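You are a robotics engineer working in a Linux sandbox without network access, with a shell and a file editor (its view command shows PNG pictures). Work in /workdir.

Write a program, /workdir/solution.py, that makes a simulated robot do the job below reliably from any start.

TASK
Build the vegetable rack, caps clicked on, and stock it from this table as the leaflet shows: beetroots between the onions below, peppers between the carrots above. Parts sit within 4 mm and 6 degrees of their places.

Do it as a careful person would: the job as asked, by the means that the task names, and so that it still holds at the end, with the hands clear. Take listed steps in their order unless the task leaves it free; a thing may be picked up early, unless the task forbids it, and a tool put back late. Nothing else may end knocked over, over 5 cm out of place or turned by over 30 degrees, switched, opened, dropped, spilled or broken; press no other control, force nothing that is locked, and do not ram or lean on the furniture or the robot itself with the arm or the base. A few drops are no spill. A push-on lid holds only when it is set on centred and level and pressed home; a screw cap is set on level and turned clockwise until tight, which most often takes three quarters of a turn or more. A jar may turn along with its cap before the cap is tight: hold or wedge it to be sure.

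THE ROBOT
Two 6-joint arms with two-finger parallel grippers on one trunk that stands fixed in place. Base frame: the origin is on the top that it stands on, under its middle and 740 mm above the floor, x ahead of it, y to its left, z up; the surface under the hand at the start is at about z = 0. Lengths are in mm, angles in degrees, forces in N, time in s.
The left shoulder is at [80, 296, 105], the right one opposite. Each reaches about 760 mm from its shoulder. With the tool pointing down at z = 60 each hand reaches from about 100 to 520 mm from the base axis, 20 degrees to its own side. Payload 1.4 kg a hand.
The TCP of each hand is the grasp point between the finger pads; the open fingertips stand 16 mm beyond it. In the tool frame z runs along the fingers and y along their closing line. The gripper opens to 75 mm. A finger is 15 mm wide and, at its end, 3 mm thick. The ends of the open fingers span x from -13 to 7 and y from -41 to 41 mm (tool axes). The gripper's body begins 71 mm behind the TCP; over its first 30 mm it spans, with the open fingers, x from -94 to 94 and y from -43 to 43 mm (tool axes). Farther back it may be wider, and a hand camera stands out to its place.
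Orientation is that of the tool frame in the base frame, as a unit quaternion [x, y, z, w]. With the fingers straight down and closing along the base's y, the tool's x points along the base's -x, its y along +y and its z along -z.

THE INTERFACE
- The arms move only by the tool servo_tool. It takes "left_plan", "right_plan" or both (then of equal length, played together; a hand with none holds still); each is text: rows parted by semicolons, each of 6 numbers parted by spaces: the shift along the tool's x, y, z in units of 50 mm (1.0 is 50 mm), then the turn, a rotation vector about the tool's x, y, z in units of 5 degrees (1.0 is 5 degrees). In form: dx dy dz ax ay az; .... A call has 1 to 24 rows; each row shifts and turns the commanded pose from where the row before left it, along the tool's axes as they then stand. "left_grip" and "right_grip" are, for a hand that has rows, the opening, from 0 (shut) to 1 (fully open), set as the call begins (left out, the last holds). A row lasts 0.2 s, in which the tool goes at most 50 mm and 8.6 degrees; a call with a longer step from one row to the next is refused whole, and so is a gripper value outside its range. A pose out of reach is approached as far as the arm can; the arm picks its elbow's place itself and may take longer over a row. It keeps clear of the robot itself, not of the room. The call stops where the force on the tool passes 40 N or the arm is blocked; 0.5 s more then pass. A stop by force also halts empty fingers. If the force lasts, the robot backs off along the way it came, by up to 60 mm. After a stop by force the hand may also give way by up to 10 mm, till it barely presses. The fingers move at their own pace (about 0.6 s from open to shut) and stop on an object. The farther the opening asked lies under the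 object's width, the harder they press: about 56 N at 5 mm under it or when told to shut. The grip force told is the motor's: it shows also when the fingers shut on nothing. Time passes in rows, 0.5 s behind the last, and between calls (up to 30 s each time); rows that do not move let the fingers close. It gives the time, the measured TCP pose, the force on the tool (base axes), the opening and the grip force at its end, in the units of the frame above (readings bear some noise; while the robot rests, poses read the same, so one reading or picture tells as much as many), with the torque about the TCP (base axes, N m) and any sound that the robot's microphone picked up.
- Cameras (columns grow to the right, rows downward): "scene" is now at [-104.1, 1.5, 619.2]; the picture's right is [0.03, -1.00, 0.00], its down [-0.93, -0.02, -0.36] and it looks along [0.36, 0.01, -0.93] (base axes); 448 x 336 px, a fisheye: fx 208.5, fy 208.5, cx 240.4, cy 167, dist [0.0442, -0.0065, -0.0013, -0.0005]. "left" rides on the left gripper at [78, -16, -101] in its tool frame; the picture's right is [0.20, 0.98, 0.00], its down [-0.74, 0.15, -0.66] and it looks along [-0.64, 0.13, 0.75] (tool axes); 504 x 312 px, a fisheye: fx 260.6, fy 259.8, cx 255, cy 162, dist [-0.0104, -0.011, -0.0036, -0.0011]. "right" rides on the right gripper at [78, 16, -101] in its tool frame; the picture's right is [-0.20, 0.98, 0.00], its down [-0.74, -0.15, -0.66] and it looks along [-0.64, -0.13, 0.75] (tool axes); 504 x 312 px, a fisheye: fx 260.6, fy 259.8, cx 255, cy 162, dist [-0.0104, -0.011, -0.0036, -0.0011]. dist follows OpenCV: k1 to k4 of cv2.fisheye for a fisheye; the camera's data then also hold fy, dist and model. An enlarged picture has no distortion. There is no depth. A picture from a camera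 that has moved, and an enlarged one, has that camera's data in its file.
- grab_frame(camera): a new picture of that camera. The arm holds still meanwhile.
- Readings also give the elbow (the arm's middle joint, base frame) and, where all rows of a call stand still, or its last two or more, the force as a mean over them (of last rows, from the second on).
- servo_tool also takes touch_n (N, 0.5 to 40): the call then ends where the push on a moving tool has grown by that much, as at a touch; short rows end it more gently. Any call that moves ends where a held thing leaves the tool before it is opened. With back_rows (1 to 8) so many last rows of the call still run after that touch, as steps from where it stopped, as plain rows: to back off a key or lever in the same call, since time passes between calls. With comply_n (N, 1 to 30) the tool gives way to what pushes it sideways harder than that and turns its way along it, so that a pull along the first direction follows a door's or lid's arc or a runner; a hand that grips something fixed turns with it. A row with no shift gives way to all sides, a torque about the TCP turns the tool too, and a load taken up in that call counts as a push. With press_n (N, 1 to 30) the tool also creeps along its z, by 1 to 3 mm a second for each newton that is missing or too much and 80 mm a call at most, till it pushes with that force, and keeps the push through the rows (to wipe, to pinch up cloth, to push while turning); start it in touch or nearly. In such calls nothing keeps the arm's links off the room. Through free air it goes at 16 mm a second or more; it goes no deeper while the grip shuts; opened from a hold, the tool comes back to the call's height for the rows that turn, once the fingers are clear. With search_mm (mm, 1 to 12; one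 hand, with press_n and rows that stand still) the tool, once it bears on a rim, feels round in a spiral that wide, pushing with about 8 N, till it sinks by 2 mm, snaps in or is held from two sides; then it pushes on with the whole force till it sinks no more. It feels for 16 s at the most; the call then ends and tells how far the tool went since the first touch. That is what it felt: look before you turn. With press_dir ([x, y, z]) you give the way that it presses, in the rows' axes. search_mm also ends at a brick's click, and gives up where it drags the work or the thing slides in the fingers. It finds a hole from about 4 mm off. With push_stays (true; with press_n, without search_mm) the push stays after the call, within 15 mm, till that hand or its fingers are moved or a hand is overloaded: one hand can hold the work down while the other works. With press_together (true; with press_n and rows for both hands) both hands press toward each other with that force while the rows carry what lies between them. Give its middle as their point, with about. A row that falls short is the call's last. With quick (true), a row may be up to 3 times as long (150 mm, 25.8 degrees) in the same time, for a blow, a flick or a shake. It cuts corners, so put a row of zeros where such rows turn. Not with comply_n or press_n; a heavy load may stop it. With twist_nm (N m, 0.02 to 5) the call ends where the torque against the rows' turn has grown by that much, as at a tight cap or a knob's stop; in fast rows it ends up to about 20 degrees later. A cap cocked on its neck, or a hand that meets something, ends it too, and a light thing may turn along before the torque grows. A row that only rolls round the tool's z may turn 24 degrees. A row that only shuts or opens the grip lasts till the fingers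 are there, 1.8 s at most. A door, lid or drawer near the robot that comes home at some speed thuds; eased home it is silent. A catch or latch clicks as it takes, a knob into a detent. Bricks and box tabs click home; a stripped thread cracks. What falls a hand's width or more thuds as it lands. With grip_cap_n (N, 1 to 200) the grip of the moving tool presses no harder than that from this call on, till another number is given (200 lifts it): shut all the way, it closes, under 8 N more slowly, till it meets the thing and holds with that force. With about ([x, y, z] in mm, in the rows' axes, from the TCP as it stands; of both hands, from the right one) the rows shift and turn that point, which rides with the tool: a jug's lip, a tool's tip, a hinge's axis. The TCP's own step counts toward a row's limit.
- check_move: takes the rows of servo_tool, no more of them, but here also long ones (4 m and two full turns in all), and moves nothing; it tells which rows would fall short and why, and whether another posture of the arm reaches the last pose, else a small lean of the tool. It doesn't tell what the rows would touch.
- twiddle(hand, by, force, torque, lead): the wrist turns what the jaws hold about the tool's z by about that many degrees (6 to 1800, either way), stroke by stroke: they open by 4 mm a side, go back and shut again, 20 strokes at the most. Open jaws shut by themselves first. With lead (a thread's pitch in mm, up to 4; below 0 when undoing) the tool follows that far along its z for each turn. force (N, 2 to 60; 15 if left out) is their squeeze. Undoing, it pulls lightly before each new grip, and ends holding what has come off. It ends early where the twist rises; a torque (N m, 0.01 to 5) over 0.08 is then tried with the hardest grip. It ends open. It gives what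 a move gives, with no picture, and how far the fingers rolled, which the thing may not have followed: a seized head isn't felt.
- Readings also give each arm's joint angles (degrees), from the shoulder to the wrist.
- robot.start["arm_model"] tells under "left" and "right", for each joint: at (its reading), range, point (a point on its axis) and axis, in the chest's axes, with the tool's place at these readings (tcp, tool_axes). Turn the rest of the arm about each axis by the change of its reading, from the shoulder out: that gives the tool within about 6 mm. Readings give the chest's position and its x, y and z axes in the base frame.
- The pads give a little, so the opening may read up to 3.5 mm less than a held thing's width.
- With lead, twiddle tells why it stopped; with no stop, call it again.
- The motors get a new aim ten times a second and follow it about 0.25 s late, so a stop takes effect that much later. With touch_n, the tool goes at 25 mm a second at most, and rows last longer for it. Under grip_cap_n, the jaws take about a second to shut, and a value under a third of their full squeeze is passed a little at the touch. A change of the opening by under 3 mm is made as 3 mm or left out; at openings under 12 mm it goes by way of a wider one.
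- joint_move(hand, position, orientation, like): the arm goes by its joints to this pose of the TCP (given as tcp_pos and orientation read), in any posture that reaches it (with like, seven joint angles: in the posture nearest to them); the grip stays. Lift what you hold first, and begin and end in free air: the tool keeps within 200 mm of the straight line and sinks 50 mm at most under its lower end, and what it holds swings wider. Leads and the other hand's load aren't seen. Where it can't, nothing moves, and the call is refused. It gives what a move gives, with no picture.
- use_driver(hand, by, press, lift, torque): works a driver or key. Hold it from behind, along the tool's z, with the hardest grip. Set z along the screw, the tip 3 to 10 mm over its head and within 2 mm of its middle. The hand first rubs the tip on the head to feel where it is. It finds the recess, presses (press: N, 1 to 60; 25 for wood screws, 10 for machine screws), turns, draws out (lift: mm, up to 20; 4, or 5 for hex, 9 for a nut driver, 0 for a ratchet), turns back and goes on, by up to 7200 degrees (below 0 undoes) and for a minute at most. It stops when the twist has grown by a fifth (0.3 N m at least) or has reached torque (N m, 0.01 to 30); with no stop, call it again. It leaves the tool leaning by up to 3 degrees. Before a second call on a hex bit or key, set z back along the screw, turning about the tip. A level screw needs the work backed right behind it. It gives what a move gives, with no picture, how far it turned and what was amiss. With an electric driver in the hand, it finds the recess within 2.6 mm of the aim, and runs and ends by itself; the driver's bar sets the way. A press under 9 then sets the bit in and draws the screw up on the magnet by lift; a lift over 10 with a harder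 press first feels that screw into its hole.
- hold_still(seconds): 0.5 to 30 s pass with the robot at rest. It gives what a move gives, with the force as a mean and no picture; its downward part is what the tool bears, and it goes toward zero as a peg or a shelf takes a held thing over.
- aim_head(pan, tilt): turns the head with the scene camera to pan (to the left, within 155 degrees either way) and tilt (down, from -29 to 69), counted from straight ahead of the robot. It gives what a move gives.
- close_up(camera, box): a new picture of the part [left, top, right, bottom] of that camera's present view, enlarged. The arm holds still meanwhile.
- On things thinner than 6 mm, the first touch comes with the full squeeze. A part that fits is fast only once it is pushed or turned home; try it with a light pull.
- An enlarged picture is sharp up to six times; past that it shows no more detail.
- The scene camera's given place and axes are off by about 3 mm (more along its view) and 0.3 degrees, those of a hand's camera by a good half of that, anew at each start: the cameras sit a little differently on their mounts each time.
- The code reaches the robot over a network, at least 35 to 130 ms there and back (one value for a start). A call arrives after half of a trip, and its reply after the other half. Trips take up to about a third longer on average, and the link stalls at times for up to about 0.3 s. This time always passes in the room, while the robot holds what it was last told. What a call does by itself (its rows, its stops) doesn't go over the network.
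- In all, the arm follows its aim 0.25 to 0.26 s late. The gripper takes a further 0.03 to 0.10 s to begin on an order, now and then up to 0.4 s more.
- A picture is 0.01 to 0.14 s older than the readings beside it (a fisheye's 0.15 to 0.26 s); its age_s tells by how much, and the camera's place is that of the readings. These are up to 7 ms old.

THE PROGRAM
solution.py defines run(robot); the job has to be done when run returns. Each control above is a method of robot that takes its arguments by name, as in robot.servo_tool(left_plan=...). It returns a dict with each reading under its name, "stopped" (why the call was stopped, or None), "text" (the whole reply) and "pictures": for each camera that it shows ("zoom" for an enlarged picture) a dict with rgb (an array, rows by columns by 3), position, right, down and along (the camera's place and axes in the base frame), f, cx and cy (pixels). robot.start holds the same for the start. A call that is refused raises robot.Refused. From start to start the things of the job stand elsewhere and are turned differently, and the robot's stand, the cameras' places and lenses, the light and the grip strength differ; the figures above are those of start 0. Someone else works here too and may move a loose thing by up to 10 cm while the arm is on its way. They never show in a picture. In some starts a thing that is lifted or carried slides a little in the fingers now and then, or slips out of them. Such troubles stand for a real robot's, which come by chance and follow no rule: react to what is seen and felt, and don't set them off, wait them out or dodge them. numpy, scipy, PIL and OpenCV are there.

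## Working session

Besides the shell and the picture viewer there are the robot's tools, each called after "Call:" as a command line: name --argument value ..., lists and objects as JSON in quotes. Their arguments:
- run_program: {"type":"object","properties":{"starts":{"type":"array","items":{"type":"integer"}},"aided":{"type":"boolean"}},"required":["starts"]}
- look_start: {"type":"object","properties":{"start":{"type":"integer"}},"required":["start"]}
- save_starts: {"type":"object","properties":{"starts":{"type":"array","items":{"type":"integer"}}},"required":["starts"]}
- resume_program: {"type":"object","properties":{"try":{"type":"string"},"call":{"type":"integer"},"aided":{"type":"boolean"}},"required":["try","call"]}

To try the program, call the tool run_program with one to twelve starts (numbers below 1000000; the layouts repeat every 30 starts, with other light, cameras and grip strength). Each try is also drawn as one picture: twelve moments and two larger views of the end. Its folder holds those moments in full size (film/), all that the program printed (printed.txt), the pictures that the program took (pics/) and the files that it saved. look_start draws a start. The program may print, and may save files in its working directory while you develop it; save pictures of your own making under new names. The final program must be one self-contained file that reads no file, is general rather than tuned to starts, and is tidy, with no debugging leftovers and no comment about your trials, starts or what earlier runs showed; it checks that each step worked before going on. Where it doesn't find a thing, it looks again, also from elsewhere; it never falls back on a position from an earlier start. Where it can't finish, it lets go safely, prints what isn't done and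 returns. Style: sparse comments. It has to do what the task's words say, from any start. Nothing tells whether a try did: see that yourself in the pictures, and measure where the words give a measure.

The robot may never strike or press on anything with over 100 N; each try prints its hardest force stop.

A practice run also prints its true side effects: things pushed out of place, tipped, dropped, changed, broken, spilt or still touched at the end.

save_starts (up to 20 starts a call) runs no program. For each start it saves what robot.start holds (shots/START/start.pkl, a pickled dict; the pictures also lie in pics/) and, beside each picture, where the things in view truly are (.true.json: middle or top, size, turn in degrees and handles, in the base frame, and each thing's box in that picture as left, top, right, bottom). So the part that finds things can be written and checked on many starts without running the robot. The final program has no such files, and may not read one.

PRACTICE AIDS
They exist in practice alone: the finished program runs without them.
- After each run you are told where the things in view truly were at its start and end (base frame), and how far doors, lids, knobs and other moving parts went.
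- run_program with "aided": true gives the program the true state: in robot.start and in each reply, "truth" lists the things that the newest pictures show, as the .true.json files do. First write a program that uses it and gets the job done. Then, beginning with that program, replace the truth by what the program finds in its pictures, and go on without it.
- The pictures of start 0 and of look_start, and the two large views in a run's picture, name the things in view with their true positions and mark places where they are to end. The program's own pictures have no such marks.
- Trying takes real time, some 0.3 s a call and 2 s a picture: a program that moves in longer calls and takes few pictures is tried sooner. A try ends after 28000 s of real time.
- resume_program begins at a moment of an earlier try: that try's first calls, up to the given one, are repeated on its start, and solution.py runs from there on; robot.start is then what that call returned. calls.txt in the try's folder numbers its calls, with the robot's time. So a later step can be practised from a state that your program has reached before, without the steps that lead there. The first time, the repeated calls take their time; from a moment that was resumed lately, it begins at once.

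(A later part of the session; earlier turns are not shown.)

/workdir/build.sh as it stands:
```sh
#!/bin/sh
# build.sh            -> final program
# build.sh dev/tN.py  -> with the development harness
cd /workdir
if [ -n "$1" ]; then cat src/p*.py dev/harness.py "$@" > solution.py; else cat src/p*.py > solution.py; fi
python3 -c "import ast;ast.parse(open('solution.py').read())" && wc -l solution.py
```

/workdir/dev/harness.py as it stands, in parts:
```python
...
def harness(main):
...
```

```bash
cd /workdir && cat dev/harness.py dev/full.py dev/rack.py dev/resume.py dev/state.py dev/offline.py tmp/ed.py; ls runs | tail -20
```

```text
# ---- development harness
import pickle, time, traceback, os
np.set_printoptions(precision=1, suppress=True, linewidth=170)
LOG = []
NAMES = {'green': 'green basket', 'yellow': 'yellow basket', 'post': 'rack post', 'onion': 'red onion', 'beetroot': 'beetroot',
         'pepper': 'green pepper', 'carrot': 'carrot', 'cap': 'post cap'}
class Spy:
    def __init__(s, r):
        s._r = r; s.Refused = r.Refused; s.start = dict(r.start); s.n = s.calls = 0; s.truth = {}; s.clock = 0
    def __getattr__(s, name):
        f = getattr(s._r, name)
        def g(**kw):
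            r = f(**kw); s.n += 1; s.calls += 1; s.clock = r.get('clock', s.clock)
            LOG.append((s.n, name, kw, {k: v for k, v in r.items() if k not in ('pictures', 'truth')}, [a.aim for a in JOB[0].arms] if JOB else None))
            if r.get('truth'): s.truth = r['truth']
            t = r.get('text', '')
            for line in t.split('\n'):
                if any(w in line.lower() for w in ('sound', 'click', 'thud', 'heard')): say('TEXT', line[:200])
            if r.get('stopped'): say('STOPPED', r['stopped'])
            return r
        return g
JOB = []; SPY = []
OUT = open('log.txt', 'w')
def say(*a):
    builtins.print('[%d %.0fs]' % (SPY[0].n, SPY[0].clock), *a, flush=True, file=OUT)
    if a[0].startswith(('SETBACK', 'END', 'STOPPED')): builtins.print('[%d %.0fs]' % (SPY[0].n, SPY[0].clock), *[str(x)[:90] for x in a], flush=True)
def short(T): return '(%.1f %.1f %.1f h%.1f t%.1f)' % (*T[:3, 3], heading(T), tilt(T))
_fit = Shot.fit
KIND = {id(v): k for k, v in SHAPES.items()}
def fit(self, shape, pose, cover, start=None, reaches=(6, 4, 3, 2, 2)):
    r = _fit(self, shape, pose, cover, start, reaches); k = KIND[id(shape)]
    say('   fit', k, 'cam%d' % self.size[0], 'm%.2f' % r[2], short(r[0]), 'moved', step_between(pose, r[0]), 'sd', np.sqrt(np.diag(r[1])))
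    im = cv2.resize(self.rgb[:, :, ::-1].astype(np.uint8), None, fx=1.5, fy=1.5, interpolation=cv2.INTER_CUBIC)
    hid = cv2.resize(self.hidden, im.shape[1::-1], interpolation=cv2.INTER_NEAREST)
    cv2.drawContours(im, cv2.findContours(hid, cv2.RETR_LIST, cv2.CHAIN_APPROX_SIMPLE)[0], -1, (255, 0, 255), 1)
    for u in self.outline(shape, r[0])[1]: cv2.circle(im, tuple(np.round(((u + .5) * 1.5 - .5) * 16).astype(int)), 14, (255, 255, 0), -1, cv2.LINE_AA, 4)
    cv2.imwrite('f%03d_%s.jpg' % (SPY[0].n, k), im)
    return r
Shot.fit = fit
_learn = Arm.learn
def learn(self, raw, camera, cover):
    b = step_between(self.camera_at(raw, self.errors), camera); t0 = self.pose; _learn(self, raw, camera, cover)
    say('   learn', self.name, len(self.views), 'miss', b, 'tcp moved', step_between(t0, self.pose)[:3], 'left', step_between(self.camera_at(raw, self.errors), camera))
Arm.learn = learn
def harness(main):
    def run(robot):
        spy = Spy(robot); SPY.append(spy); t0 = time.time()
        try: main(spy)
        except Exception: say(traceback.format_exc()); print(traceback.format_exc()[-300:])
        say('END real %.0fs' % (time.time() - t0))
        pickle.dump(LOG, open('log.pkl', 'wb'))
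        if JOB: pickle.dump([(a.errors, a.error_cover, a.views) for a in JOB[0].arms], open('cal.pkl', 'wb'))
    return run
_init = Job.__init__
def init(self, robot): _init(self, robot); JOB.append(self)
Job.__init__ = init
def show_table(t):
    for x in t.things + ([t.tray] if t.tray else []): say('  ', x.kind, short(x.pose), '%.2f' % x.score, 'placed' if x.base else '')
    say('   room', [s[0][:3, 3] for s in t.room[2:5]], 'missing', {k: t.missing(k) for k in COUNTS if t.missing(k)})
def wrap(cls, name, after=None, before=None):
    f = getattr(cls, name)
    def g(self, *a, **k):
        if before: before(self, *a, **k)
        r = f(self, *a, **k)
        if after: after(self, r, *a, **k)
        return r
    setattr(cls, name, g)
def pitch(T): return np.degrees(np.arcsin(-T[2, 2]))
def joints(a): return np.round(np.nan_to_num(a)).astype(int)
wrap(Arm, 'slide', lambda s, r, pose, *a, **k: say('   slide z%.0f err' % pose[2, 3], step_between(pose, s.pose), 'F', s.force, 'open', s.opening, *(['part', step_between(pose @ s.grip, s.pose @ s.grip)[:3]] if s.held else [])))
wrap(Arm, 'settle', lambda s, r, pose, *a, **k: say('   settle err', step_between(pose, s.pose), 'F', s.force, *(['part', step_between(pose @ s.grip, s.pose @ s.grip)[:3]] if s.held else [])))
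wrap(Arm, 'lean', lambda s, r, pose, f, *a: say('   lean', f, 'err', step_between(pose, s.pose), 'F', s.force, 'clicks', s.clicks))
wrap(Arm, 'fingers', lambda s, r, o, **k: say('   fingers', round(o, 1), '->', s.opening, s.reply[s.name + '_grasp_force']))
wrap(Job, 'take', None, lambda s, p: say('TAKE', p.arm.name, p.thing.kind, short(p.thing.pose), '->', short(p.place.pose), 'slot' if p.slot.base else 'SPOT', 'cost %.1f %.1f pitch %.0f %.0f' % (p.pick.cost, p.cost, pitch(p.pick.tool), pitch(p.place.tool)), joints(p.arm.angles_for(p.pick.tool)), joints(p.arm.angles_for(p.place.tool))))
wrap(Job, 'advance', None, lambda s: snapshot(s))
wrap(Job, 'hunt', lambda s, r: show_table(s.table), lambda s: say('HUNT'))
wrap(Job, 'recover', lambda s, r: show_table(s.table), lambda s: (snapshot(s), say('RECOVER')))
wrap(Job, 'inspect', lambda s, r, a, t: say('PLACED', t.kind, short(t.pose), 'local', t.local[:3, 3] if t.base else 'LOOSE', 'misfit %.2f' % (misfit(t, t.base) if t.base else -1), 'TRUE', true(t)))
wrap(Job, 'gauge', lambda s, r, a, b: say('   gauge', short(a.pose @ a.grip), 'TRUE', true(Thing(a.held.kind, a.pose @ a.grip)), true(b)[1:2] if true(b) else None))
wrap(Job, 'lower', lambda s, r, a, b, g: say('LOWERED', r, step_between(g, a.pose @ a.grip)), lambda s, a, b, g: say('   from', step_between(g, a.pose @ a.grip)))
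wrap(Job, 'nudge', lambda s, r, c: say('NUDGED', r, c.local[:3, 3], true(c)), lambda s, c: say('NUDGE', c.local[:3, 3]))
wrap(Job, 'recheck', lambda s, r, a, t: say('   recheck', t.kind, short(t.pose), true(t)))
_route = route
def route(*a):
    t = time.time(); r = _route(*a); say('   route', a[0].name, None if r is None else len(r), '%.1fs' % (time.time() - t)); return r
import builtins, io, zlib, base64
def print(*a, **k):
    if a and a[0] == 'Looking again:': say('SETBACK', *a[1:])
    else: builtins.print(*a, **k)
STATES = {}
class Packer(pickle.Pickler):
    def persistent_id(s, o):
        if o is SPY[0]: return 'robot'
        if isinstance(o, type) and globals().get(o.__name__) is o and o.__module__ == Job.__module__: return o.__name__
        if isinstance(o, np.ndarray) and o.dtype == np.float32 and o.size > 50000: return 'none'
        if isinstance(o, dict) and 'rgb' in o: return 'none'
class Unpacker(pickle.Unpickler):
    def persistent_load(s, i): return SPY[0] if i == 'robot' else None if i == 'none' else globals()[i]
def snapshot(j):
    b = io.BytesIO(); Packer(b).dump(j); STATES[SPY[0].calls] = zlib.compress(b.getvalue())
    pickle.dump(STATES, open('states.pkl', 'wb')); say('SNAP', SPY[0].calls)
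def restore(robot):
    n, S = pickle.loads(base64.b85decode(STATE)); robot.n = robot.calls = n
    j = Unpacker(io.BytesIO(zlib.decompress(S))).load(); JOB.append(j)
    j.table.look()
    return j
CENTRE = {'post': 95, 'cap': 9, 'green': 31, 'yellow': 31}
def true(thing):
    """true minus believed centre, true yaw and tilt"""
    T = SPY[0].truth; T = T['things'] if isinstance(T, dict) and T else T
    c = [t for t in T if t['name'] == NAMES[thing.kind]]
    if c:
        near = apply(thing.pose, [[0, 0, CENTRE.get(thing.kind, 0)]])[0]
        t = min(c, key=lambda t: norm(np.array(t['centre']) - near)); return t['centre'], np.array(t['centre']) - near, t['yaw'], t['tilt']
_run = run
run = harness(_run)
SETBACKS=4
def main(robot):
    j=Job(robot); j.table.slots=[s for s in j.table.slots if s.kind not in ('onion','beetroot')]
    j.unfold(); j.work()
run=harness(main)
SETBACKS=4
def main(robot):
    j=restore(robot); j.work(False)
run=harness(main)
import sys,pickle,base64
S=pickle.load(open(f'/workdir/runs/{sys.argv[1]}/states.pkl','rb'));n=int(sys.argv[2])
open('/workdir/tmp/state.py','w').write('STATE = %r\n'%base64.b85encode(pickle.dumps((n,S[n]))))
import pickle,json,time,sys,glob
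for f in sorted(glob.glob('/workdir/src/p*.py')): exec(open(f).read())
np.set_printoptions(precision=1,suppress=True,linewidth=170)
class R: pass
def pitch(T): return np.degrees(np.arcsin(-T[2, 2]))
def world(s):
    r=R();r.start=pickle.load(open(f'/workdir/shots/{s}/start.pkl','rb'));j=Job(r);T=j.table
    for a in j.arms:a.raw=PARK.copy();a.views=[0]*6
    d={}
    for f in glob.glob(f'/workdir/shots/{s}/pics/000_*.true.json'):
        for t in json.load(open(f))['things']: d[(t['name'],tuple(t['centre']))]=t
    th=list(d.values());g=lambda n:[t for t in th if t['name']==n]
    P=lambda t,z=None:shift(*t['centre'][:2],t['centre'][2] if z is None else z)@turn('z',t['yaw'])
    T.green.pose=P(g('green basket')[0],0);T.yellow.pose=P(g('yellow basket')[0],0)
    p=np.array([t['centre'] for t in g('rack post')]);u=p[np.argmax(p[:,0])]-p[np.argmin(p[:,0])]
    T.holder.pose=shift(*p.mean(0)[:2],0)@turn('z',np.degrees(np.arctan2(u[1],u[0])))
    L=[Thing('post',P(t,6)) for t in g('rack post')]
    for k,n in (('onion','red onion'),('beetroot','beetroot'),('pepper','green pepper')):L+=[Thing(k,P(t)) for t in g(n)]
    L+=[Thing('carrot',P(t)@turn('y',86)) for t in g('carrot')]
    c=np.mean([t['centre'] for t in g('carrot')],0);rng=np.random.default_rng(s)
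    v=np.mean([t.place for t in L if t.kind in('onion','beetroot','pepper')],0)
    T.tray=Thing('tray',shift(v[0]+10,v[1]-10,0))
    for o in ((-35,125),(35,125),(-35,-120),(20,-130)):
        for _ in range(100):
            q=c[:2]+o+rng.normal(size=2)*15
            if q[0]<515 and Space(sum([t.solids() for t in L+[T.green,T.yellow]],[])).gaps(np.array([[[*q,9]]]),[12]).min()>12:break
        L.append(Thing('cap',shift(*q,0)))
    T.parts+=L
    ymin=min(t.place[1] for t in L)
    T.room=[solid(shift(z=-50),(2000,2000,50)),rod((0,0,0),(-170,0,600),55),solid(shift(830),(100,2000,2000)),solid(shift(y=ymin-180),(2000,100,2000)),
      solid(shift(570,c[1]-200,0)@turn('y',30)@shift(20,0,150),(20,230,150)),
      solid(shift(400,T.holder.place[1]+245,40),(280,200,40))]+T.tray.solids()[::-1]
    T.overview=R();T.overview.eye=np.array([-95,0,630.])
    return j
if __name__=='__main__':
  for s in map(int,sys.argv[1:]):
    j=world(s);T=j.table;t0=time.time();out=[];last=None
    for _ in range(40):
        if not T.open_slots():break
        slots=T.open_slots(T.open_slots()[0].kind)
        try: w=(slots[0].kind=='post' and not j.cleared and j.clearing()) or j.choose(slots)
        except Setback as e:
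            out.append('\n  !!'+str(e));t=(T.loose(slots[0].kind) or [None])[0]
            if t is None:break
            t.base,t.local=slots[0],np.eye(4);continue
        k=w.thing.kind;x=''
        if k in WATCHED and w.slot.base:
            up=shift(z=HANDLING[k].drop);h=screening(w.arm,T.overview.eye,(up@w.place.tool)[None],HANDLING[k].loose,apply(up@w.place.pose,WATCHED[k])[None])[0]
            if h>.2:x='h%.1f'%h
        w.thing.base=None;w.thing.pose=w.place.pose;w.thing.rest_on(w.slot if w.slot.base else None)
        if k in FITS and w.slot.base: w.thing.local=np.eye(4)
        if k=='carrot' and w.slot.base: x='s%.0f'%norm(w.thing.local[:3,3])
        out.append(('|'+k[:3]+' ' if k!=last else '')+('' if w.slot.base else '*')+f'{w.arm.name[0]}{w.cost:.0f}p{pitch(w.pick.tool):.0f}{x}');last=k
    print(s,'%.0fs'%(time.time()-t0),T.green.place[:2],' '.join(out),flush=True)
def sub(path, old, new):
    s=open(path).read(); assert s.count(old)==1,(path,old,s.count(old)); open(path,'w').write(s.replace(old,new))
def between(path,a,b,new):
    s=open(path).read(); assert s.count(a)==1,(path,a,s.count(a)); i=s.index(a); j=s.index(b,i) if b else len(s); open(path,'w').write(s[:i]+new+s[j:])
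G,V,A,P,T,J=['/workdir/src/'+n+'.py' for n in ('p1_geometry','p2_vision','p3_arm','p4_plan','p5_table','p6_job')]
010_start0
010_start13
010_start18
010_start2
010_start21
010_start23
010_start4
010_start9
011_start0
011_start2
012_start0
013_start0
014_start0
015_start0
016_start0
017_start0
017_start2
018_start0
018_start2
019_start0
```

```bash
cd /workdir && cat > dev/full.py <<'EOF'
SETBACKS=6
_run = run
run = harness(_run)
EOF
./build.sh dev/full.py
```

```text
2064 solution.py
```

Call:
run_program --starts '[0,2,18,23]' --aided true

```text
start 0: the program ran to its end; ended at 542 s after 334 calls; force stops 0; side effects: vr lower is still touched; vr beet0 is still touched; picture: runs/020_start0/film.png
truly, at the start (base frame, mm): green basket middle [290.0, -85.0, 31.0], turned -92.0 degrees; yellow basket middle [326.0, 189.0, 31.0], turned 2.0 degrees; rack post middle [225.0, 350.0, 101.0], turned -91.0 degrees; rack post middle [285.0, 348.0, 101.0], turned -91.0 degrees; rack post middle [345.0, 347.0, 101.0], turned -91.0 degrees; rack post middle [405.0, 345.0, 101.0], turned -91.0 degrees; red onion middle [243.0, -306.0, 29.0], turned -94.0 degrees; red onion middle [340.0, -387.0, 29.0], turned 66.0 degrees; red onion middle [328.0, -470.0, 29.0], turned 106.0 degrees; red onion middle [429.0, -401.0, 29.0], turned -174.0 degrees; beetroot middle [237.0, -384.0, 27.0], turned -55.0 degrees; beetroot middle [444.0, -317.0, 27.0], turned 145.0 degrees; green pepper middle [228.0, -470.0, 42.0], turned -15.0 degrees; green pepper middle [344.0, -310.0, 42.0], turned 25.0 degrees; carrot middle [419.0, -58.0, 14.0], turned -90.0 degrees; carrot middle [479.0, -50.0, 14.0], turned 87.0 degrees
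truly, at the end (base frame, mm): green basket middle [333.0, -234.0, 552.0], turned 59.0 degrees; yellow basket middle [326.0, 189.0, 31.0], turned 2.0 degrees; rack post middle [225.0, 350.0, 101.0], turned -91.0 degrees; rack post middle [285.0, 348.0, 101.0], turned -91.0 degrees; rack post middle [345.0, 347.0, 101.0], turned -91.0 degrees; rack post middle [405.0, 345.0, 101.0], turned -91.0 degrees; red onion middle [266.0, -220.0, 25.0], turned -148.0 degrees; red onion middle [197.0, -447.0, 29.0], turned 143.0 degrees; red onion middle [210.0, -359.0, 24.0], turned -97.0 degrees; red onion middle [309.0, -284.0, 25.0], turned 28.0 degrees; beetroot middle [303.0, -197.0, 584.0], turned -172.0 degrees; beetroot middle [355.0, -491.0, 25.0], turned 54.0 degrees; green pepper middle [236.0, -480.0, 42.0], turned -12.0 degrees; green pepper middle [365.0, -353.0, 30.0], turned 28.0 degrees; carrot middle [419.0, -58.0, 14.0], turned -90.0 degrees; carrot middle [479.0, -50.0, 14.0], turned 87.0 degrees
[223 395s] SETBACK the beetroot is not where it was
[261 444s] SETBACK no way to move a beetroot
[296 490s] SETBACK no way to move a beetroot
[324 531s] SETBACK the green basket is not where it was
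[330 541s] SETBACK the green part is not to be seen
[334 541s] SETBACK the green part is not to be seen
[334 541s] END real 783s

start 2: the program ran to its end; ended at 541 s after 396 calls; force stops 0; side effects: none; picture: runs/020_start2/film.png
truly, at the start (base frame, mm): green basket middle [251.0, -343.0, 31.0], turned -87.0 degrees; yellow basket middle [319.0, -85.0, 31.0], turned 177.0 degrees; rack post middle [244.0, 76.0, 101.0], turned -94.0 degrees; rack post middle [304.0, 72.0, 101.0], turned -94.0 degrees; rack post middle [364.0, 68.0, 101.0], turned -94.0 degrees; rack post middle [424.0, 64.0, 101.0], turned -94.0 degrees; red onion middle [142.0, -610.0, 29.0], turned -81.0 degrees; red onion middle [255.0, -666.0, 29.0], turned 79.0 degrees; red onion middle [262.0, -750.0, 29.0], turned 119.0 degrees; red onion middle [345.0, -660.0, 29.0], turned -161.0 degrees; beetroot middle [153.0, -687.0, 27.0], turned -42.0 degrees; beetroot middle [340.0, -575.0, 27.0], turned 158.0 degrees; green pepper middle [164.0, -772.0, 42.0], turned -2.0 degrees; green pepper middle [241.0, -590.0, 42.0], turned 38.0 degrees; carrot middle [410.0, -352.0, 14.0], turned -98.0 degrees; carrot middle [487.0, -347.0, 14.0], turned 83.0 degrees
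truly, at the end (base frame, mm): green basket middle [251.0, -343.0, 31.0], turned -87.0 degrees; yellow basket middle [319.0, -85.0, 31.0], turned 177.0 degrees; rack post middle [209.0, -472.0, 107.0], turned 114.0 degrees; rack post middle [304.0, 72.0, 101.0], turned -94.0 degrees; rack post middle [364.0, 68.0, 101.0], turned -94.0 degrees; rack post middle [424.0, 64.0, 101.0], turned -94.0 degrees; red onion middle [284.0, -271.0, 29.0], turned -87.0 degrees; red onion middle [287.0, -416.0, 29.0], turned 87.0 degrees; red onion middle [222.0, -417.0, 29.0], turned 121.0 degrees; red onion middle [213.0, -272.0, 29.0], turned 95.0 degrees; beetroot middle [219.0, -345.0, 27.0], turned -68.0 degrees; beetroot middle [286.0, -341.0, 27.0], turned -150.0 degrees; green pepper middle [164.0, -772.0, 42.0], turned -2.0 degrees; green pepper middle [241.0, -590.0, 42.0], turned 38.0 degrees; carrot middle [279.0, -689.0, 18.0], turned -1.0 degrees; carrot middle [457.0, -384.0, 14.0], turned 89.0 degrees
[317 516s] SETBACK the post doesn't sit right
[336 525s] SETBACK no way to move a onion
[351 525s] SETBACK no way to move a onion
[366 525s] SETBACK no way to move a onion
[381 525s] SETBACK no way to move a onion
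[396 525s] SETBACK no way to move a onion
[396 525s] END real 816s

start 18: the program ran to its end; ended at 481 s after 291 calls; force stops 0; side effects: none; picture: runs/020_start18/film.png
truly, at the start (base frame, mm): green basket middle [177.0, 62.0, 31.0], turned -73.0 degrees; yellow basket middle [334.0, 355.0, 31.0], turned 0.0 degrees; rack post middle [132.0, 523.0, 101.0], turned -99.0 degrees; rack post middle [191.0, 514.0, 101.0], turned -99.0 degrees; rack post middle [250.0, 504.0, 101.0], turned -99.0 degrees; rack post middle [309.0, 495.0, 101.0], turned -99.0 degrees; red onion middle [227.0, -174.0, 29.0], turned -92.0 degrees; red onion middle [328.0, -251.0, 29.0], turned 68.0 degrees; red onion middle [319.0, -335.0, 29.0], turned 108.0 degrees; red onion middle [417.0, -262.0, 29.0], turned -172.0 degrees; beetroot middle [224.0, -252.0, 27.0], turned -53.0 degrees; beetroot middle [428.0, -177.0, 27.0], turned 147.0 degrees; green pepper middle [219.0, -339.0, 42.0], turned -13.0 degrees; green pepper middle [328.0, -174.0, 42.0], turned 27.0 degrees; carrot middle [350.0, 152.0, 14.0], turned -91.0 degrees; carrot middle [474.0, 84.0, 14.0], turned 93.0 degrees
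truly, at the end (base frame, mm): green basket middle [177.0, 62.0, 31.0], turned -73.0 degrees; yellow basket middle [334.0, 355.0, 31.0], turned 0.0 degrees; rack post middle [59.0, 509.0, 101.0], turned -100.0 degrees; rack post middle [117.0, 515.0, 101.0], turned -94.0 degrees; rack post middle [172.0, 514.0, 101.0], turned -101.0 degrees; red onion middle [188.0, 141.0, 29.0], turned -16.0 degrees; red onion middle [124.0, 122.0, 29.0], turned 136.0 degrees; red onion middle [231.0, 3.0, 29.0], turned -145.0 degrees; red onion middle [166.0, -19.0, 29.0], turned -15.0 degrees; beetroot middle [144.0, 52.0, 27.0], turned -66.0 degrees; beetroot middle [212.0, 72.0, 27.0], turned -114.0 degrees; green pepper middle [219.0, -339.0, 42.0], turned -13.0 degrees; green pepper middle [328.0, -174.0, 42.0], turned 27.0 degrees; carrot middle [350.0, 152.0, 14.0], turned -91.0 degrees; carrot middle [474.0, 84.0, 14.0], turned 93.0 degrees; post cap middle [423.0, 32.0, 9.0], turned -79.0 degrees
[256 473s] SETBACK the holder part is not to be seen
[263 473s] SETBACK the holder part is not to be seen
[270 473s] SETBACK the holder part is not to be seen
[277 473s] SETBACK the holder part is not to be seen
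[284 473s] SETBACK the holder part is not to be seen
[291 473s] SETBACK the holder part is not to be seen
[291 473s] END real 684s

start 23: the program ran to its end; ended at 583 s after 380 calls; force stops 1, the hardest at 40 N; side effects: none; picture: runs/020_start23/film.png
truly, at the start (base frame, mm): green basket middle [212.0, -5.0, 31.0], turned -173.0 degrees; yellow basket middle [254.0, 198.0, 31.0], turned 0.0 degrees; rack post middle [238.0, 376.0, 101.0], turned -92.0 degrees; rack post middle [298.0, 373.0, 101.0], turned -92.0 degrees; rack post middle [358.0, 371.0, 101.0], turned -92.0 degrees; rack post middle [417.0, 369.0, 101.0], turned -92.0 degrees; red onion middle [201.0, -323.0, 29.0], turned -80.0 degrees; red onion middle [315.0, -378.0, 29.0], turned 80.0 degrees; red onion middle [323.0, -462.0, 29.0], turned 120.0 degrees; red onion middle [405.0, -371.0, 29.0], turned -160.0 degrees; beetroot middle [214.0, -400.0, 27.0], turned -41.0 degrees; beetroot middle [399.0, -286.0, 27.0], turned 159.0 degrees; green pepper middle [226.0, -486.0, 42.0], turned -1.0 degrees; green pepper middle [301.0, -303.0, 42.0], turned 39.0 degrees; carrot middle [406.0, -57.0, 14.0], turned -97.0 degrees; carrot middle [478.0, -66.0, 14.0], turned 85.0 degrees
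truly, at the end (base frame, mm): green basket middle [216.0, 42.0, 31.0], turned -157.0 degrees; yellow basket middle [248.0, 232.0, 31.0], turned 5.0 degrees; rack post middle [238.0, 376.0, 101.0], turned -92.0 degrees; rack post middle [298.0, 373.0, 101.0], turned -92.0 degrees; red onion middle [135.0, 42.0, 29.0], turned -43.0 degrees; red onion middle [308.0, 27.0, 29.0], turned -31.0 degrees; red onion middle [273.0, 117.0, 29.0], turned -97.0 degrees; red onion middle [274.0, 70.0, 24.0], turned -135.0 degrees; beetroot middle [214.0, -400.0, 27.0], turned -41.0 degrees; beetroot middle [399.0, -286.0, 27.0], turned 159.0 degrees; green pepper middle [226.0, -486.0, 42.0], turned -1.0 degrees; green pepper middle [300.0, -303.0, 42.0], turned 39.0 degrees; carrot middle [406.0, -57.0, 14.0], turned -97.0 degrees; carrot middle [478.0, -66.0, 14.0], turned 85.0 degrees; post cap middle [436.0, -191.0, 9.0], turned -91.0 degrees; post cap middle [392.0, 75.0, 9.0], turned -64.0 degrees
[115 193s] SETBACK the onion is not where it was
[151 244s] SETBACK the onion is not where it was
[259 431s] SETBACK no way to move a onion
[300 482s] SETBACK the onion is not where it was
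[339 530s] STOPPED stopped in row 1 (left hand): the force on the tool passed its limit at 40 N (the readings
[339 530s] SETBACK stopped in row 1 (left hand): the force on the tool passed its limit at 40 N (the readings
[380 583s] SETBACK no way to move a onion
[380 583s] END real 829s
```

```bash
cd /workdir && grep -v "   fit\|   route\|   learn" runs/020_start0/log.txt | cut -c1-230 | sed -n 1,140p
```

```text
[1 3s]    slide z255 err [-1.4 -0.3 -2.2  0.4  0.5 -0.4] F [2.  0.  1.4] open 74.9
[4 12s]    slide z254 err [-0.8 -0.  -1.9 -0.3  0.6  0. ] F [ 1.3 -1.   2.4] open 74.9
[7 19s] SNAP 7
[7 19s] RECOVER
[18 19s]    green (290.9 -85.9 0.0 h87.4 t0.0) 1.00 
[18 19s]    holder (318.1 348.0 -0.0 h178.4 t0.0) 1.00 
[18 19s]    yellow (327.7 188.8 -0.0 h-178.7 t0.0) 1.00 
[18 19s]    onion (240.9 -305.0 29.0 h0.0 t0.0) 0.96 
[18 19s]    beetroot (234.9 -382.8 27.0 h0.0 t0.0) 0.96 
[18 19s]    onion (336.6 -386.8 29.0 h0.0 t0.0) 0.95 
[18 19s]    onion (426.3 -400.7 29.0 h0.0 t0.0) 0.95 
[18 19s]    onion (324.6 -470.5 29.0 h0.0 t0.0) 0.94 
[18 19s]    carrot (478.4 -44.5 13.5 h-93.4 t86.0) 0.92 
[18 19s]    beetroot (442.3 -317.0 27.0 h0.0 t0.0) 0.91 
[18 19s]    cap (427.6 74.3 0.0 h0.0 t0.0) 0.91 
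[18 19s]    cap (540.0 -22.0 0.0 h0.0 t0.0) 0.89 
[18 19s]    pepper (340.6 -309.0 42.0 h0.0 t0.0) 0.89 
[18 19s]    cap (457.7 -194.6 0.0 h0.0 t0.0) 0.85 
[18 19s]    carrot (421.0 -58.8 13.5 h92.2 t86.0) 0.80 
[18 19s]    pepper (224.9 -466.5 42.0 h0.0 t0.0) 0.80 
[18 19s]    post (408.1 345.5 6.0 h178.4 t0.0) 0.76 
[18 19s]    post (288.1 348.8 6.0 h178.4 t0.0) 0.74 
[18 19s]    post (228.2 350.5 6.0 h178.4 t0.0) 0.74 
[18 19s]    post (348.1 347.1 6.0 h178.4 t0.0) 0.74 
[18 19s]    cap (411.6 -174.5 0.0 h0.0 t0.0) 0.65 
[18 19s]    tray (341.1 -398.5 0.0 h174.3 t0.0) 1.00 
[18 19s]    room [array([840.,   0.,   0.]), array([   0. , -650.5,    0. ]), array([ 617.3, -300. ,  119.9])] missing {}
[18 19s] SNAP 18
[67 103s] TAKE right onion (426.3 -400.7 29.0 h0.0 t0.0) -> (328.2 -14.5 28.1 h97.3 t0.0) slot cost 2.1 3.4 pitch 65 65 [-12  12 115  29  87 -44] [ 49  13 113  29  84 -50]
[71 114s]    recheck onion (427.9 -405.2 29.0 h0.0 t0.0) ([429.0, -401.0, 29.0], array([1.1, 4.2, 0. ]), -174.0, 16)
[72 116s]    slide z55 err [-2.2  1.3 -3.8  0.1  0.4 -0. ] F [-0.9  0.9  0.7] open 74.9
[73 118s]    slide z34 err [-0.3  1.7 -0.2  0.1  0.2  0.1] F [-2.9  1.1  0.3] open 74.9
[74 119s]    settle err [ 0.5 -0.3  0.1 -0.  -0.1 -0.1] F [1.2 1.3 0.8]
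[76 122s]    fingers 0 -> 48.8 21.5
[77 124s]    slide z79 err [ 1.2  1.2 -2.3 -0.  -0.2  0.2] F [-1.1 -0.1 -3.4] open 48.8 part [ 1.2  1.2 -2.3]
[77 124s] SNAP 77
[84 136s]    slide z45 err [ 0.7  1.6  0.8 -0.  -0.1  0. ] F [-0.5  0.7  1.6] open 48.8 part [0.7 1.6 0.8]
[86 138s]    settle err [-0.3  0.1 -1.1 -0.1 -0.  -0. ] F [0.7 1.3 0.5] part [-0.3  0.  -1.1]
[87 141s]    slide z34 err [-1.2 -0.2 -0.6  0.1 -0.2  0. ] F [-0.6  0.6  1.4] open 48.8 part [-1.2 -0.2 -0.6]
[89 143s]    fingers 59.3 -> 58.9 0.1
[90 146s]    slide z93 err [ 0.5  0.8 -0.3 -0.2 -0.   0.1] F [-1.1  0.2 -2.2] open 58.9
[91 146s]    recheck onion (327.5 -16.0 26.5 h97.5 t1.3) ([324.0, -15.0, 29.0], array([-3.5,  1. ,  2.5]), -106.0, 16)
[91 146s] PLACED onion (327.5 -16.0 26.5 h97.5 t1.3) local [-1.4  0.7 -1.6] misfit 0.56 TRUE ([324.0, -15.0, 29.0], array([-3.5,  1. ,  2.5]), -106.0, 16)
[91 146s] SNAP 91
[91 146s] TAKE right onion (339.5 -391.2 29.0 h0.0 t0.0) -> (260.3 -11.5 28.1 h-32.6 t0.0) slot cost 1.2 3.0 pitch 75 75 [-30   1 127  39  82  61] [ 47   9 119  38  87  80]
[95 159s]    recheck onion (340.9 -386.9 29.0 h-0.0 t0.0) ([340.0, -387.0, 29.0], array([-0.9, -0.1, -0. ]), 66.0, 16)
[96 161s]    slide z57 err [-1.5  1.4 -1.9  0.2  0.2 -0.1] F [-3.4  1.   0.2] open 74.9
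[97 163s]    slide z35 err [-0.6  1.8 -1.3  0.4  0.1  0.1] F [-0.2 -0.9  2.2] open 74.9
[98 165s]    settle err [-0.4 -0.2 -0.8 -0.1  0.1 -0.1] F [-0.2  0.1 -1.7]
[100 168s]    fingers 0 -> 48.4 20.4
[101 170s]    slide z81 err [ 0.3  0.4 -1.2 -0.  -0.1  0.1] F [-0.8 -0.6 -3.1] open 48.4 part [ 0.3  0.4 -1.2]
[101 170s] SNAP 101
[108 181s]    slide z45 err [-1.7  1.   0.1  0.1 -0.   0.1] F [1.1 0.1 0.8] open 48.4 part [-1.7  1.   0.1]
[109 182s]    settle err [-0.5 -0.2 -1.8 -0.2  0.2  0.2] F [-2.  -2.7 -2.5] part [-0.5 -0.2 -1.8]
[110 185s]    slide z34 err [-0.1  1.1  0.5  0.4 -0.2  0.1] F [0.2 0.8 0.8] open 48.4 part [-0.1  1.1  0.5]
[112 187s]    fingers 58.9 -> 59.3 0.0
[113 190s]    slide z98 err [ 1.1  1.7 -0.7  0.1  0.2 -0. ] F [-1.6  0.4 -1.8] open 59.3
[114 190s]    recheck onion (261.0 -11.3 27.6 h-32.4 t0.9) ([259.0, -10.0, 29.0], array([-2. ,  1.3,  1.4]), 123.0, 16)
[114 190s] PLACED onion (261.0 -11.3 27.6 h-32.4 t0.9) local [ 0.3 -0.7 -0.5] misfit 0.23 TRUE ([259.0, -10.0, 29.0], array([-2. ,  1.3,  1.4]), 123.0, 16)
[114 190s] SNAP 114
[114 190s] TAKE right onion (329.3 -469.4 29.0 h0.0 t0.0) -> (253.6 -157.3 28.1 h47.4 t0.0) slot cost 0.0 0.8 pitch 90 90 [-27  20 103  58  90 -47] [ 38   6 119  54  89 -10]
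[117 197s]    recheck onion (325.9 -475.5 29.0 h-0.0 t0.0) ([328.0, -470.0, 29.0], array([ 2.1,  5.5, -0. ]), 106.0, 16)
[118 199s]    slide z58 err [-2.1  1.2 -1.2  0.2 -0.1  0.1] F [-0.7  0.1  1. ] open 74.9
[119 201s]    slide z35 err [-1.7  2.1 -2.5  0.4  0.4  0.1] F [ 0.4 -0.4  1.7] open 74.9
[121 204s]    settle err [ 0.8 -0.6  0.2 -0.2 -0.1 -0.2] F [-2.3  0.4 -1.5]
[123 207s]    fingers 0 -> 49.5 20.7
[124 210s]    slide z80 err [ 0.6  0.6 -2.   0.1  0.1  0.1] F [ 0.1 -0.8 -3.4] open 49.5 part [ 0.6  0.6 -2. ]
[124 210s] SNAP 124
[131 220s]    slide z46 err [-0.7  0.9 -0.5 -0.2  0.1  0.1] F [ 0.1 -0.9  1.1] open 49.5 part [-0.7  0.9 -0.5]
[133 222s]    settle err [ 0.2  0.1 -0.2  0.  -0.1  0.2] F [-0.2  0.7 -1.6] part [ 0.2  0.1 -0.2]
[134 225s]    slide z35 err [ 0.1  0.7 -1.6  0.  -0.1 -0. ] F [-0.2  0.2  1.1] open 49.5 part [ 0.1  0.7 -1.6]
[136 226s]    fingers 60.0 -> 60.5 0.1
[137 229s]    slide z99 err [ 1.2  1.1 -1.9  0.   0.  -0.1] F [-0.3 -0.1 -2.7] open 60.5
[138 229s]    recheck onion (253.8 -157.6 25.5 h47.2 t0.5) ([252.0, -155.0, 29.0], array([-1.8,  2.6,  3.5]), 134.0, 16)
[138 229s] PLACED onion (253.8 -157.6 25.5 h47.2 t0.5) local [-0.3 -0.2 -2.6] misfit 0.66 TRUE ([252.0, -155.0, 29.0], array([-1.8,  2.6,  3.5]), 134.0, 16)
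[138 229s] SNAP 138
[138 229s] TAKE right onion (246.2 -305.3 29.0 h0.0 t0.0) -> (321.5 -160.4 28.1 h147.4 t0.0) slot cost 2.1 4.3 pitch 75 75 [-10   0 128  58  76 -21] [  38   18  107   70   94 -109]
[141 234s]    recheck onion (241.3 -306.5 29.0 h0.0 t0.0) ([243.0, -306.0, 29.0], array([ 1.7,  0.5, -0. ]), -94.0, 16)
[142 236s]    slide z57 err [-1.7  1.5 -2.1  0.2  0.4 -0.2] F [ 1.4 -1.4  0.6] open 74.9
[143 238s]    slide z35 err [-1.   0.9 -1.6  0.   0.1 -0. ] F [ 0.3 -2.1  1.5] open 74.9
[145 240s]    settle err [ 0.9  0.8 -0.3 -0.  -0.2  0.2] F [-1.9  0.2 -1.8]
[147 243s]    fingers 0 -> 49.5 20.7
[148 246s]    slide z80 err [ 0.2  0.8  1.1  0.  -0.1 -0. ] F [-1.3 -0.8 -3.4] open 49.5 part [0.2 0.9 1.1]
[148 246s] SNAP 148
[155 258s]    slide z41 err [ 0.1  0.8 -0.5  0.   0.1 -0.1] F [ 0.7 -0.2  1.2] open 49.5 part [ 0.1  0.8 -0.5]
[155 258s]    settle err [ 0.1  0.8 -0.5  0.   0.1 -0.1] F [ 0.7 -0.2  1.2] part [ 0.1  0.8 -0.5]
[156 260s]    slide z30 err [ 0.2  0.4  3.4 -0.   0.1 -0.2] F [1.3 1.4 4.1] open 49.5 part [0.2 0.4 3.4]
[158 262s]    fingers 60.0 -> 60.5 0.1
[159 265s]    slide z96 err [ 0.1  2.4 -1.  -0.2  0.2  0.2] F [-2.5 -3.6 -1.6] open 60.5
[160 265s]    recheck onion (320.6 -160.0 30.4 h146.4 t0.8) ([320.0, -158.0, 29.0], array([-0.6,  2. , -1.4]), 42.0, 16)
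[160 265s] PLACED onion (320.6 -160.0 30.4 h146.4 t0.8) local [0.3 1.  2.3] misfit 0.63 TRUE ([320.0, -158.0, 29.0], array([-0.6,  2. , -1.4]), 42.0, 16)
[160 265s] SNAP 160
[160 265s] TAKE right beetroot (442.3 -317.0 27.0 h0.0 t0.0) -> (324.8 -87.4 26.1 h147.4 t0.0) slot cost 0.1 0.4 pitch 80 80 [-5 27 91 59 99 75] [  40   17  105   61   80 -107]
[164 280s]    recheck beetroot (444.0 -319.3 27.0 h-0.0 t0.0) ([444.0, -317.0, 27.0], array([ 0. ,  2.3, -0. ]), 145.0, 0)
[165 282s]    slide z55 err [-0.8  0.3 -0.4 -0.  -0.  -0.1] F [-0.4  0.3  2.1] open 74.9
[166 284s]    slide z33 err [-0.5 -0.  -2.3 -0.   0.1  0.1] F [1.2 0.3 1.2] open 74.9
[166 284s]    settle err [-0.5 -0.  -2.3 -0.   0.1  0.1] F [1.2 0.3 1.2]
[168 287s]    fingers 0 -> 44.1 17.5
[169 290s]    slide z75 err [ 0.4  1.  -2.4  0.   0.2  0.1] F [ 2.9 -0.1 -2.3] open 44.1 part [ 0.4  1.  -2.4]
[169 290s] SNAP 169
[178 309s]    slide z32 err [-0.   0.5 -0.4 -0.1  0.   0.3] F [-0.2  0.2  0.8] open 44.1 part [-0.   0.4 -0.4]
[178 309s]    settle err [-0.   0.5 -0.4 -0.1  0.   0.3] F [-0.2  0.2  0.8] part [-0.   0.4 -0.4]
[179 310s]    slide z21 err [-0.4  1.6  6.7  0.1 -0.1  0. ] F [2.  1.5 7.2] open 44.1 part [-0.4  1.6  6.7]
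[181 312s]    fingers 54.6 -> 54.2 0.1
[182 315s]    slide z92 err [-0.6  0.5 -2.4 -0.1  0.2 -0.1] F [ 0.1  0.4 -2.1] open 54.2
[183 315s]    recheck beetroot (332.4 -92.5 31.8 h146.8 t0.6) ([328.0, -89.0, 27.0], array([-4.4,  3.5, -4.8]), 12.0, 0)
[183 315s] PLACED beetroot (332.4 -92.5 31.8 h146.8 t0.6) local LOOSE misfit -1.00 TRUE ([328.0, -89.0, 27.0], array([-4.4,  3.5, -4.8]), 12.0, 0)
[183 315s] SNAP 183
[183 315s] TAKE right beetroot (235.5 -384.8 27.0 h0.0 t0.0) -> (324.8 -87.5 26.1 h147.4 t0.0) slot cost 0.1 2.9 pitch 80 80 [-23 -13 137  51  82 -53] [  40   17  105   61   80 -107]
[186 324s]    recheck beetroot (236.2 -386.0 27.0 h-0.0 t0.0) ([237.0, -384.0, 27.0], array([ 0.8,  2. , -0. ]), -55.0, 0)
[187 326s]    slide z55 err [-1.3  2.1 -2.   0.4  0.1  0.1] F [ 0.  -0.5  2.8] open 74.9
[188 328s]    slide z33 err [-1.6  1.6 -2.2  0.5  0.1  0.1] F [-0.3 -1.2  1.3] open 74.9
[190 330s]    settle err [ 0.2  0.4 -0.1 -0.2 -0.1  0.4] F [ 0.8  0.4 -1.8]
[192 334s]    fingers 0 -> 42.1 18.7
[193 336s]    slide z78 err [ 1.   0.4 -0.6  0.  -0.   0.2] F [-0.4  0.5 -3.6] open 42.1 part [ 1.   0.4 -0.6]
[193 336s] SNAP 193
[199 346s]    slide z43 err [ 7.2 10.4 30.3  3.3 -3.7  0.1] F [ 0.3  0.5 17.5] open 42.1 part [ 7.6 10.8 30.3]
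[204 352s]    settle err [ 7.9  7.8 27.5  3.3 -3.8 -0.1] F [-2.3 -0.2 21.9] part [ 8.3  8.2 27.4]
[205 354s]    slide z32 err [10.5  9.3 32.2  3.5 -4.3 -0. ] F [-2.7  0.2 23.3] open 41.7 part [11.   9.7 32.2]
[207 356s]    fingers 52.2 -> 52.6 0.1
[208 360s]    slide z128 err [ 1.8 -0.5 -7.7 -0.3  0.6  0.1] F [-1.3 -1.2 -2.4] open 52.6
[209 360s]    recheck beetroot (344.7 -46.9 57.4 h146.2 t5.2) ([332.0, -89.0, 27.0], array([-12.7, -42.1, -30.4]), 9.0, 0)
[209 360s] PLACED beetroot (344.7 -46.9 57.4 h146.2 t5.2) local LOOSE misfit -1.00 TRUE ([332.0, -89.0, 27.0], array([-12.7, -42.1, -30.4]), 9.0, 0)
[209 360s] SNAP 209
[209 360s] TAKE right beetroot (344.7 -46.9 57.4 h146.2 t5.2) -> (324.8 -87.5 26.2 h147.4 t0.0) slot cost 0.3 3.1 pitch 76 80 [ 43  20  95  53  83 -43] [  40   17  105   61   80 -107]
[211 365s]    recheck beetroot (324.5 -41.0 57.3 h146.2 t5.2) ([332.0, -89.0, 27.0], array([  7.5, -48. , -30.3]), 9.0, 0)
[211 365s] SNAP 211
[211 365s] TAKE right beetroot (324.5 -41.0 57.3 h146.2 t5.2) -> (324.8 -87.5 26.2 h-12.6 t0.0) slot cost 0.5 2.5 pitch 70 70 [ 41  18  97  62  70 -95] [ 41  12 112  44 105  52]
[213 370s]    recheck beetroot (340.5 -41.8 57.1 h146.2 t5.2) ([332.0, -89.0, 27.0], array([ -8.5, -47.2, -30.1]), 9.0, 0)
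[213 370s] SNAP 213
[213 370s] TAKE right beetroot (340.5 -41.8 57.1 h146.2 t5.2) -> (324.8 -87.5 26.2 h-12.6 t0.0) slot cost 1.8 3.7 pitch 66 70 [ 40  13 104  43  76 -44] [ 41  12 112  44 105  52]
[215 374s]    recheck beetroot (325.2 -49.2 56.9 h146.2 t5.2) ([332.0, -89.0, 27.0], array([  6.8, -39.8, -29.9]), 9.0, 0)
[215 374s] SNAP 215
[215 374s] TAKE right beetroot (325.2 -49.2 56.9 h146.2 t5.2) -> (324.8 -87.5 26.2 h157.4 t0.0) slot cost 0.2 3.0 pitch 85 90 [ 50  18  97  59  91 -76] [  45   14  110   56   90 -112]
[217 378s]    recheck beetroot (329.0 -34.2 56.9 h146.2 t5.2) ([332.0, -89.0, 27.0], array([  3. , -54.8, -29.9]), 9.0, 0)
[217 378s] SNAP 217
[217 378s] TAKE left beetroot (329.0 -34.2 56.9 h146.2 t5.2) -> (324.8 -87.5 26.2 h-12.6 t0.0) slot cost 0.4 2.3 pitch 68 70 [ 55  25  88  48 102  19] [ 58  38  74  54 104  44]
[223 395s] SETBACK the beetroot is not where it was
[223 395s] SNAP 223
[223 395s] RECOVER
```

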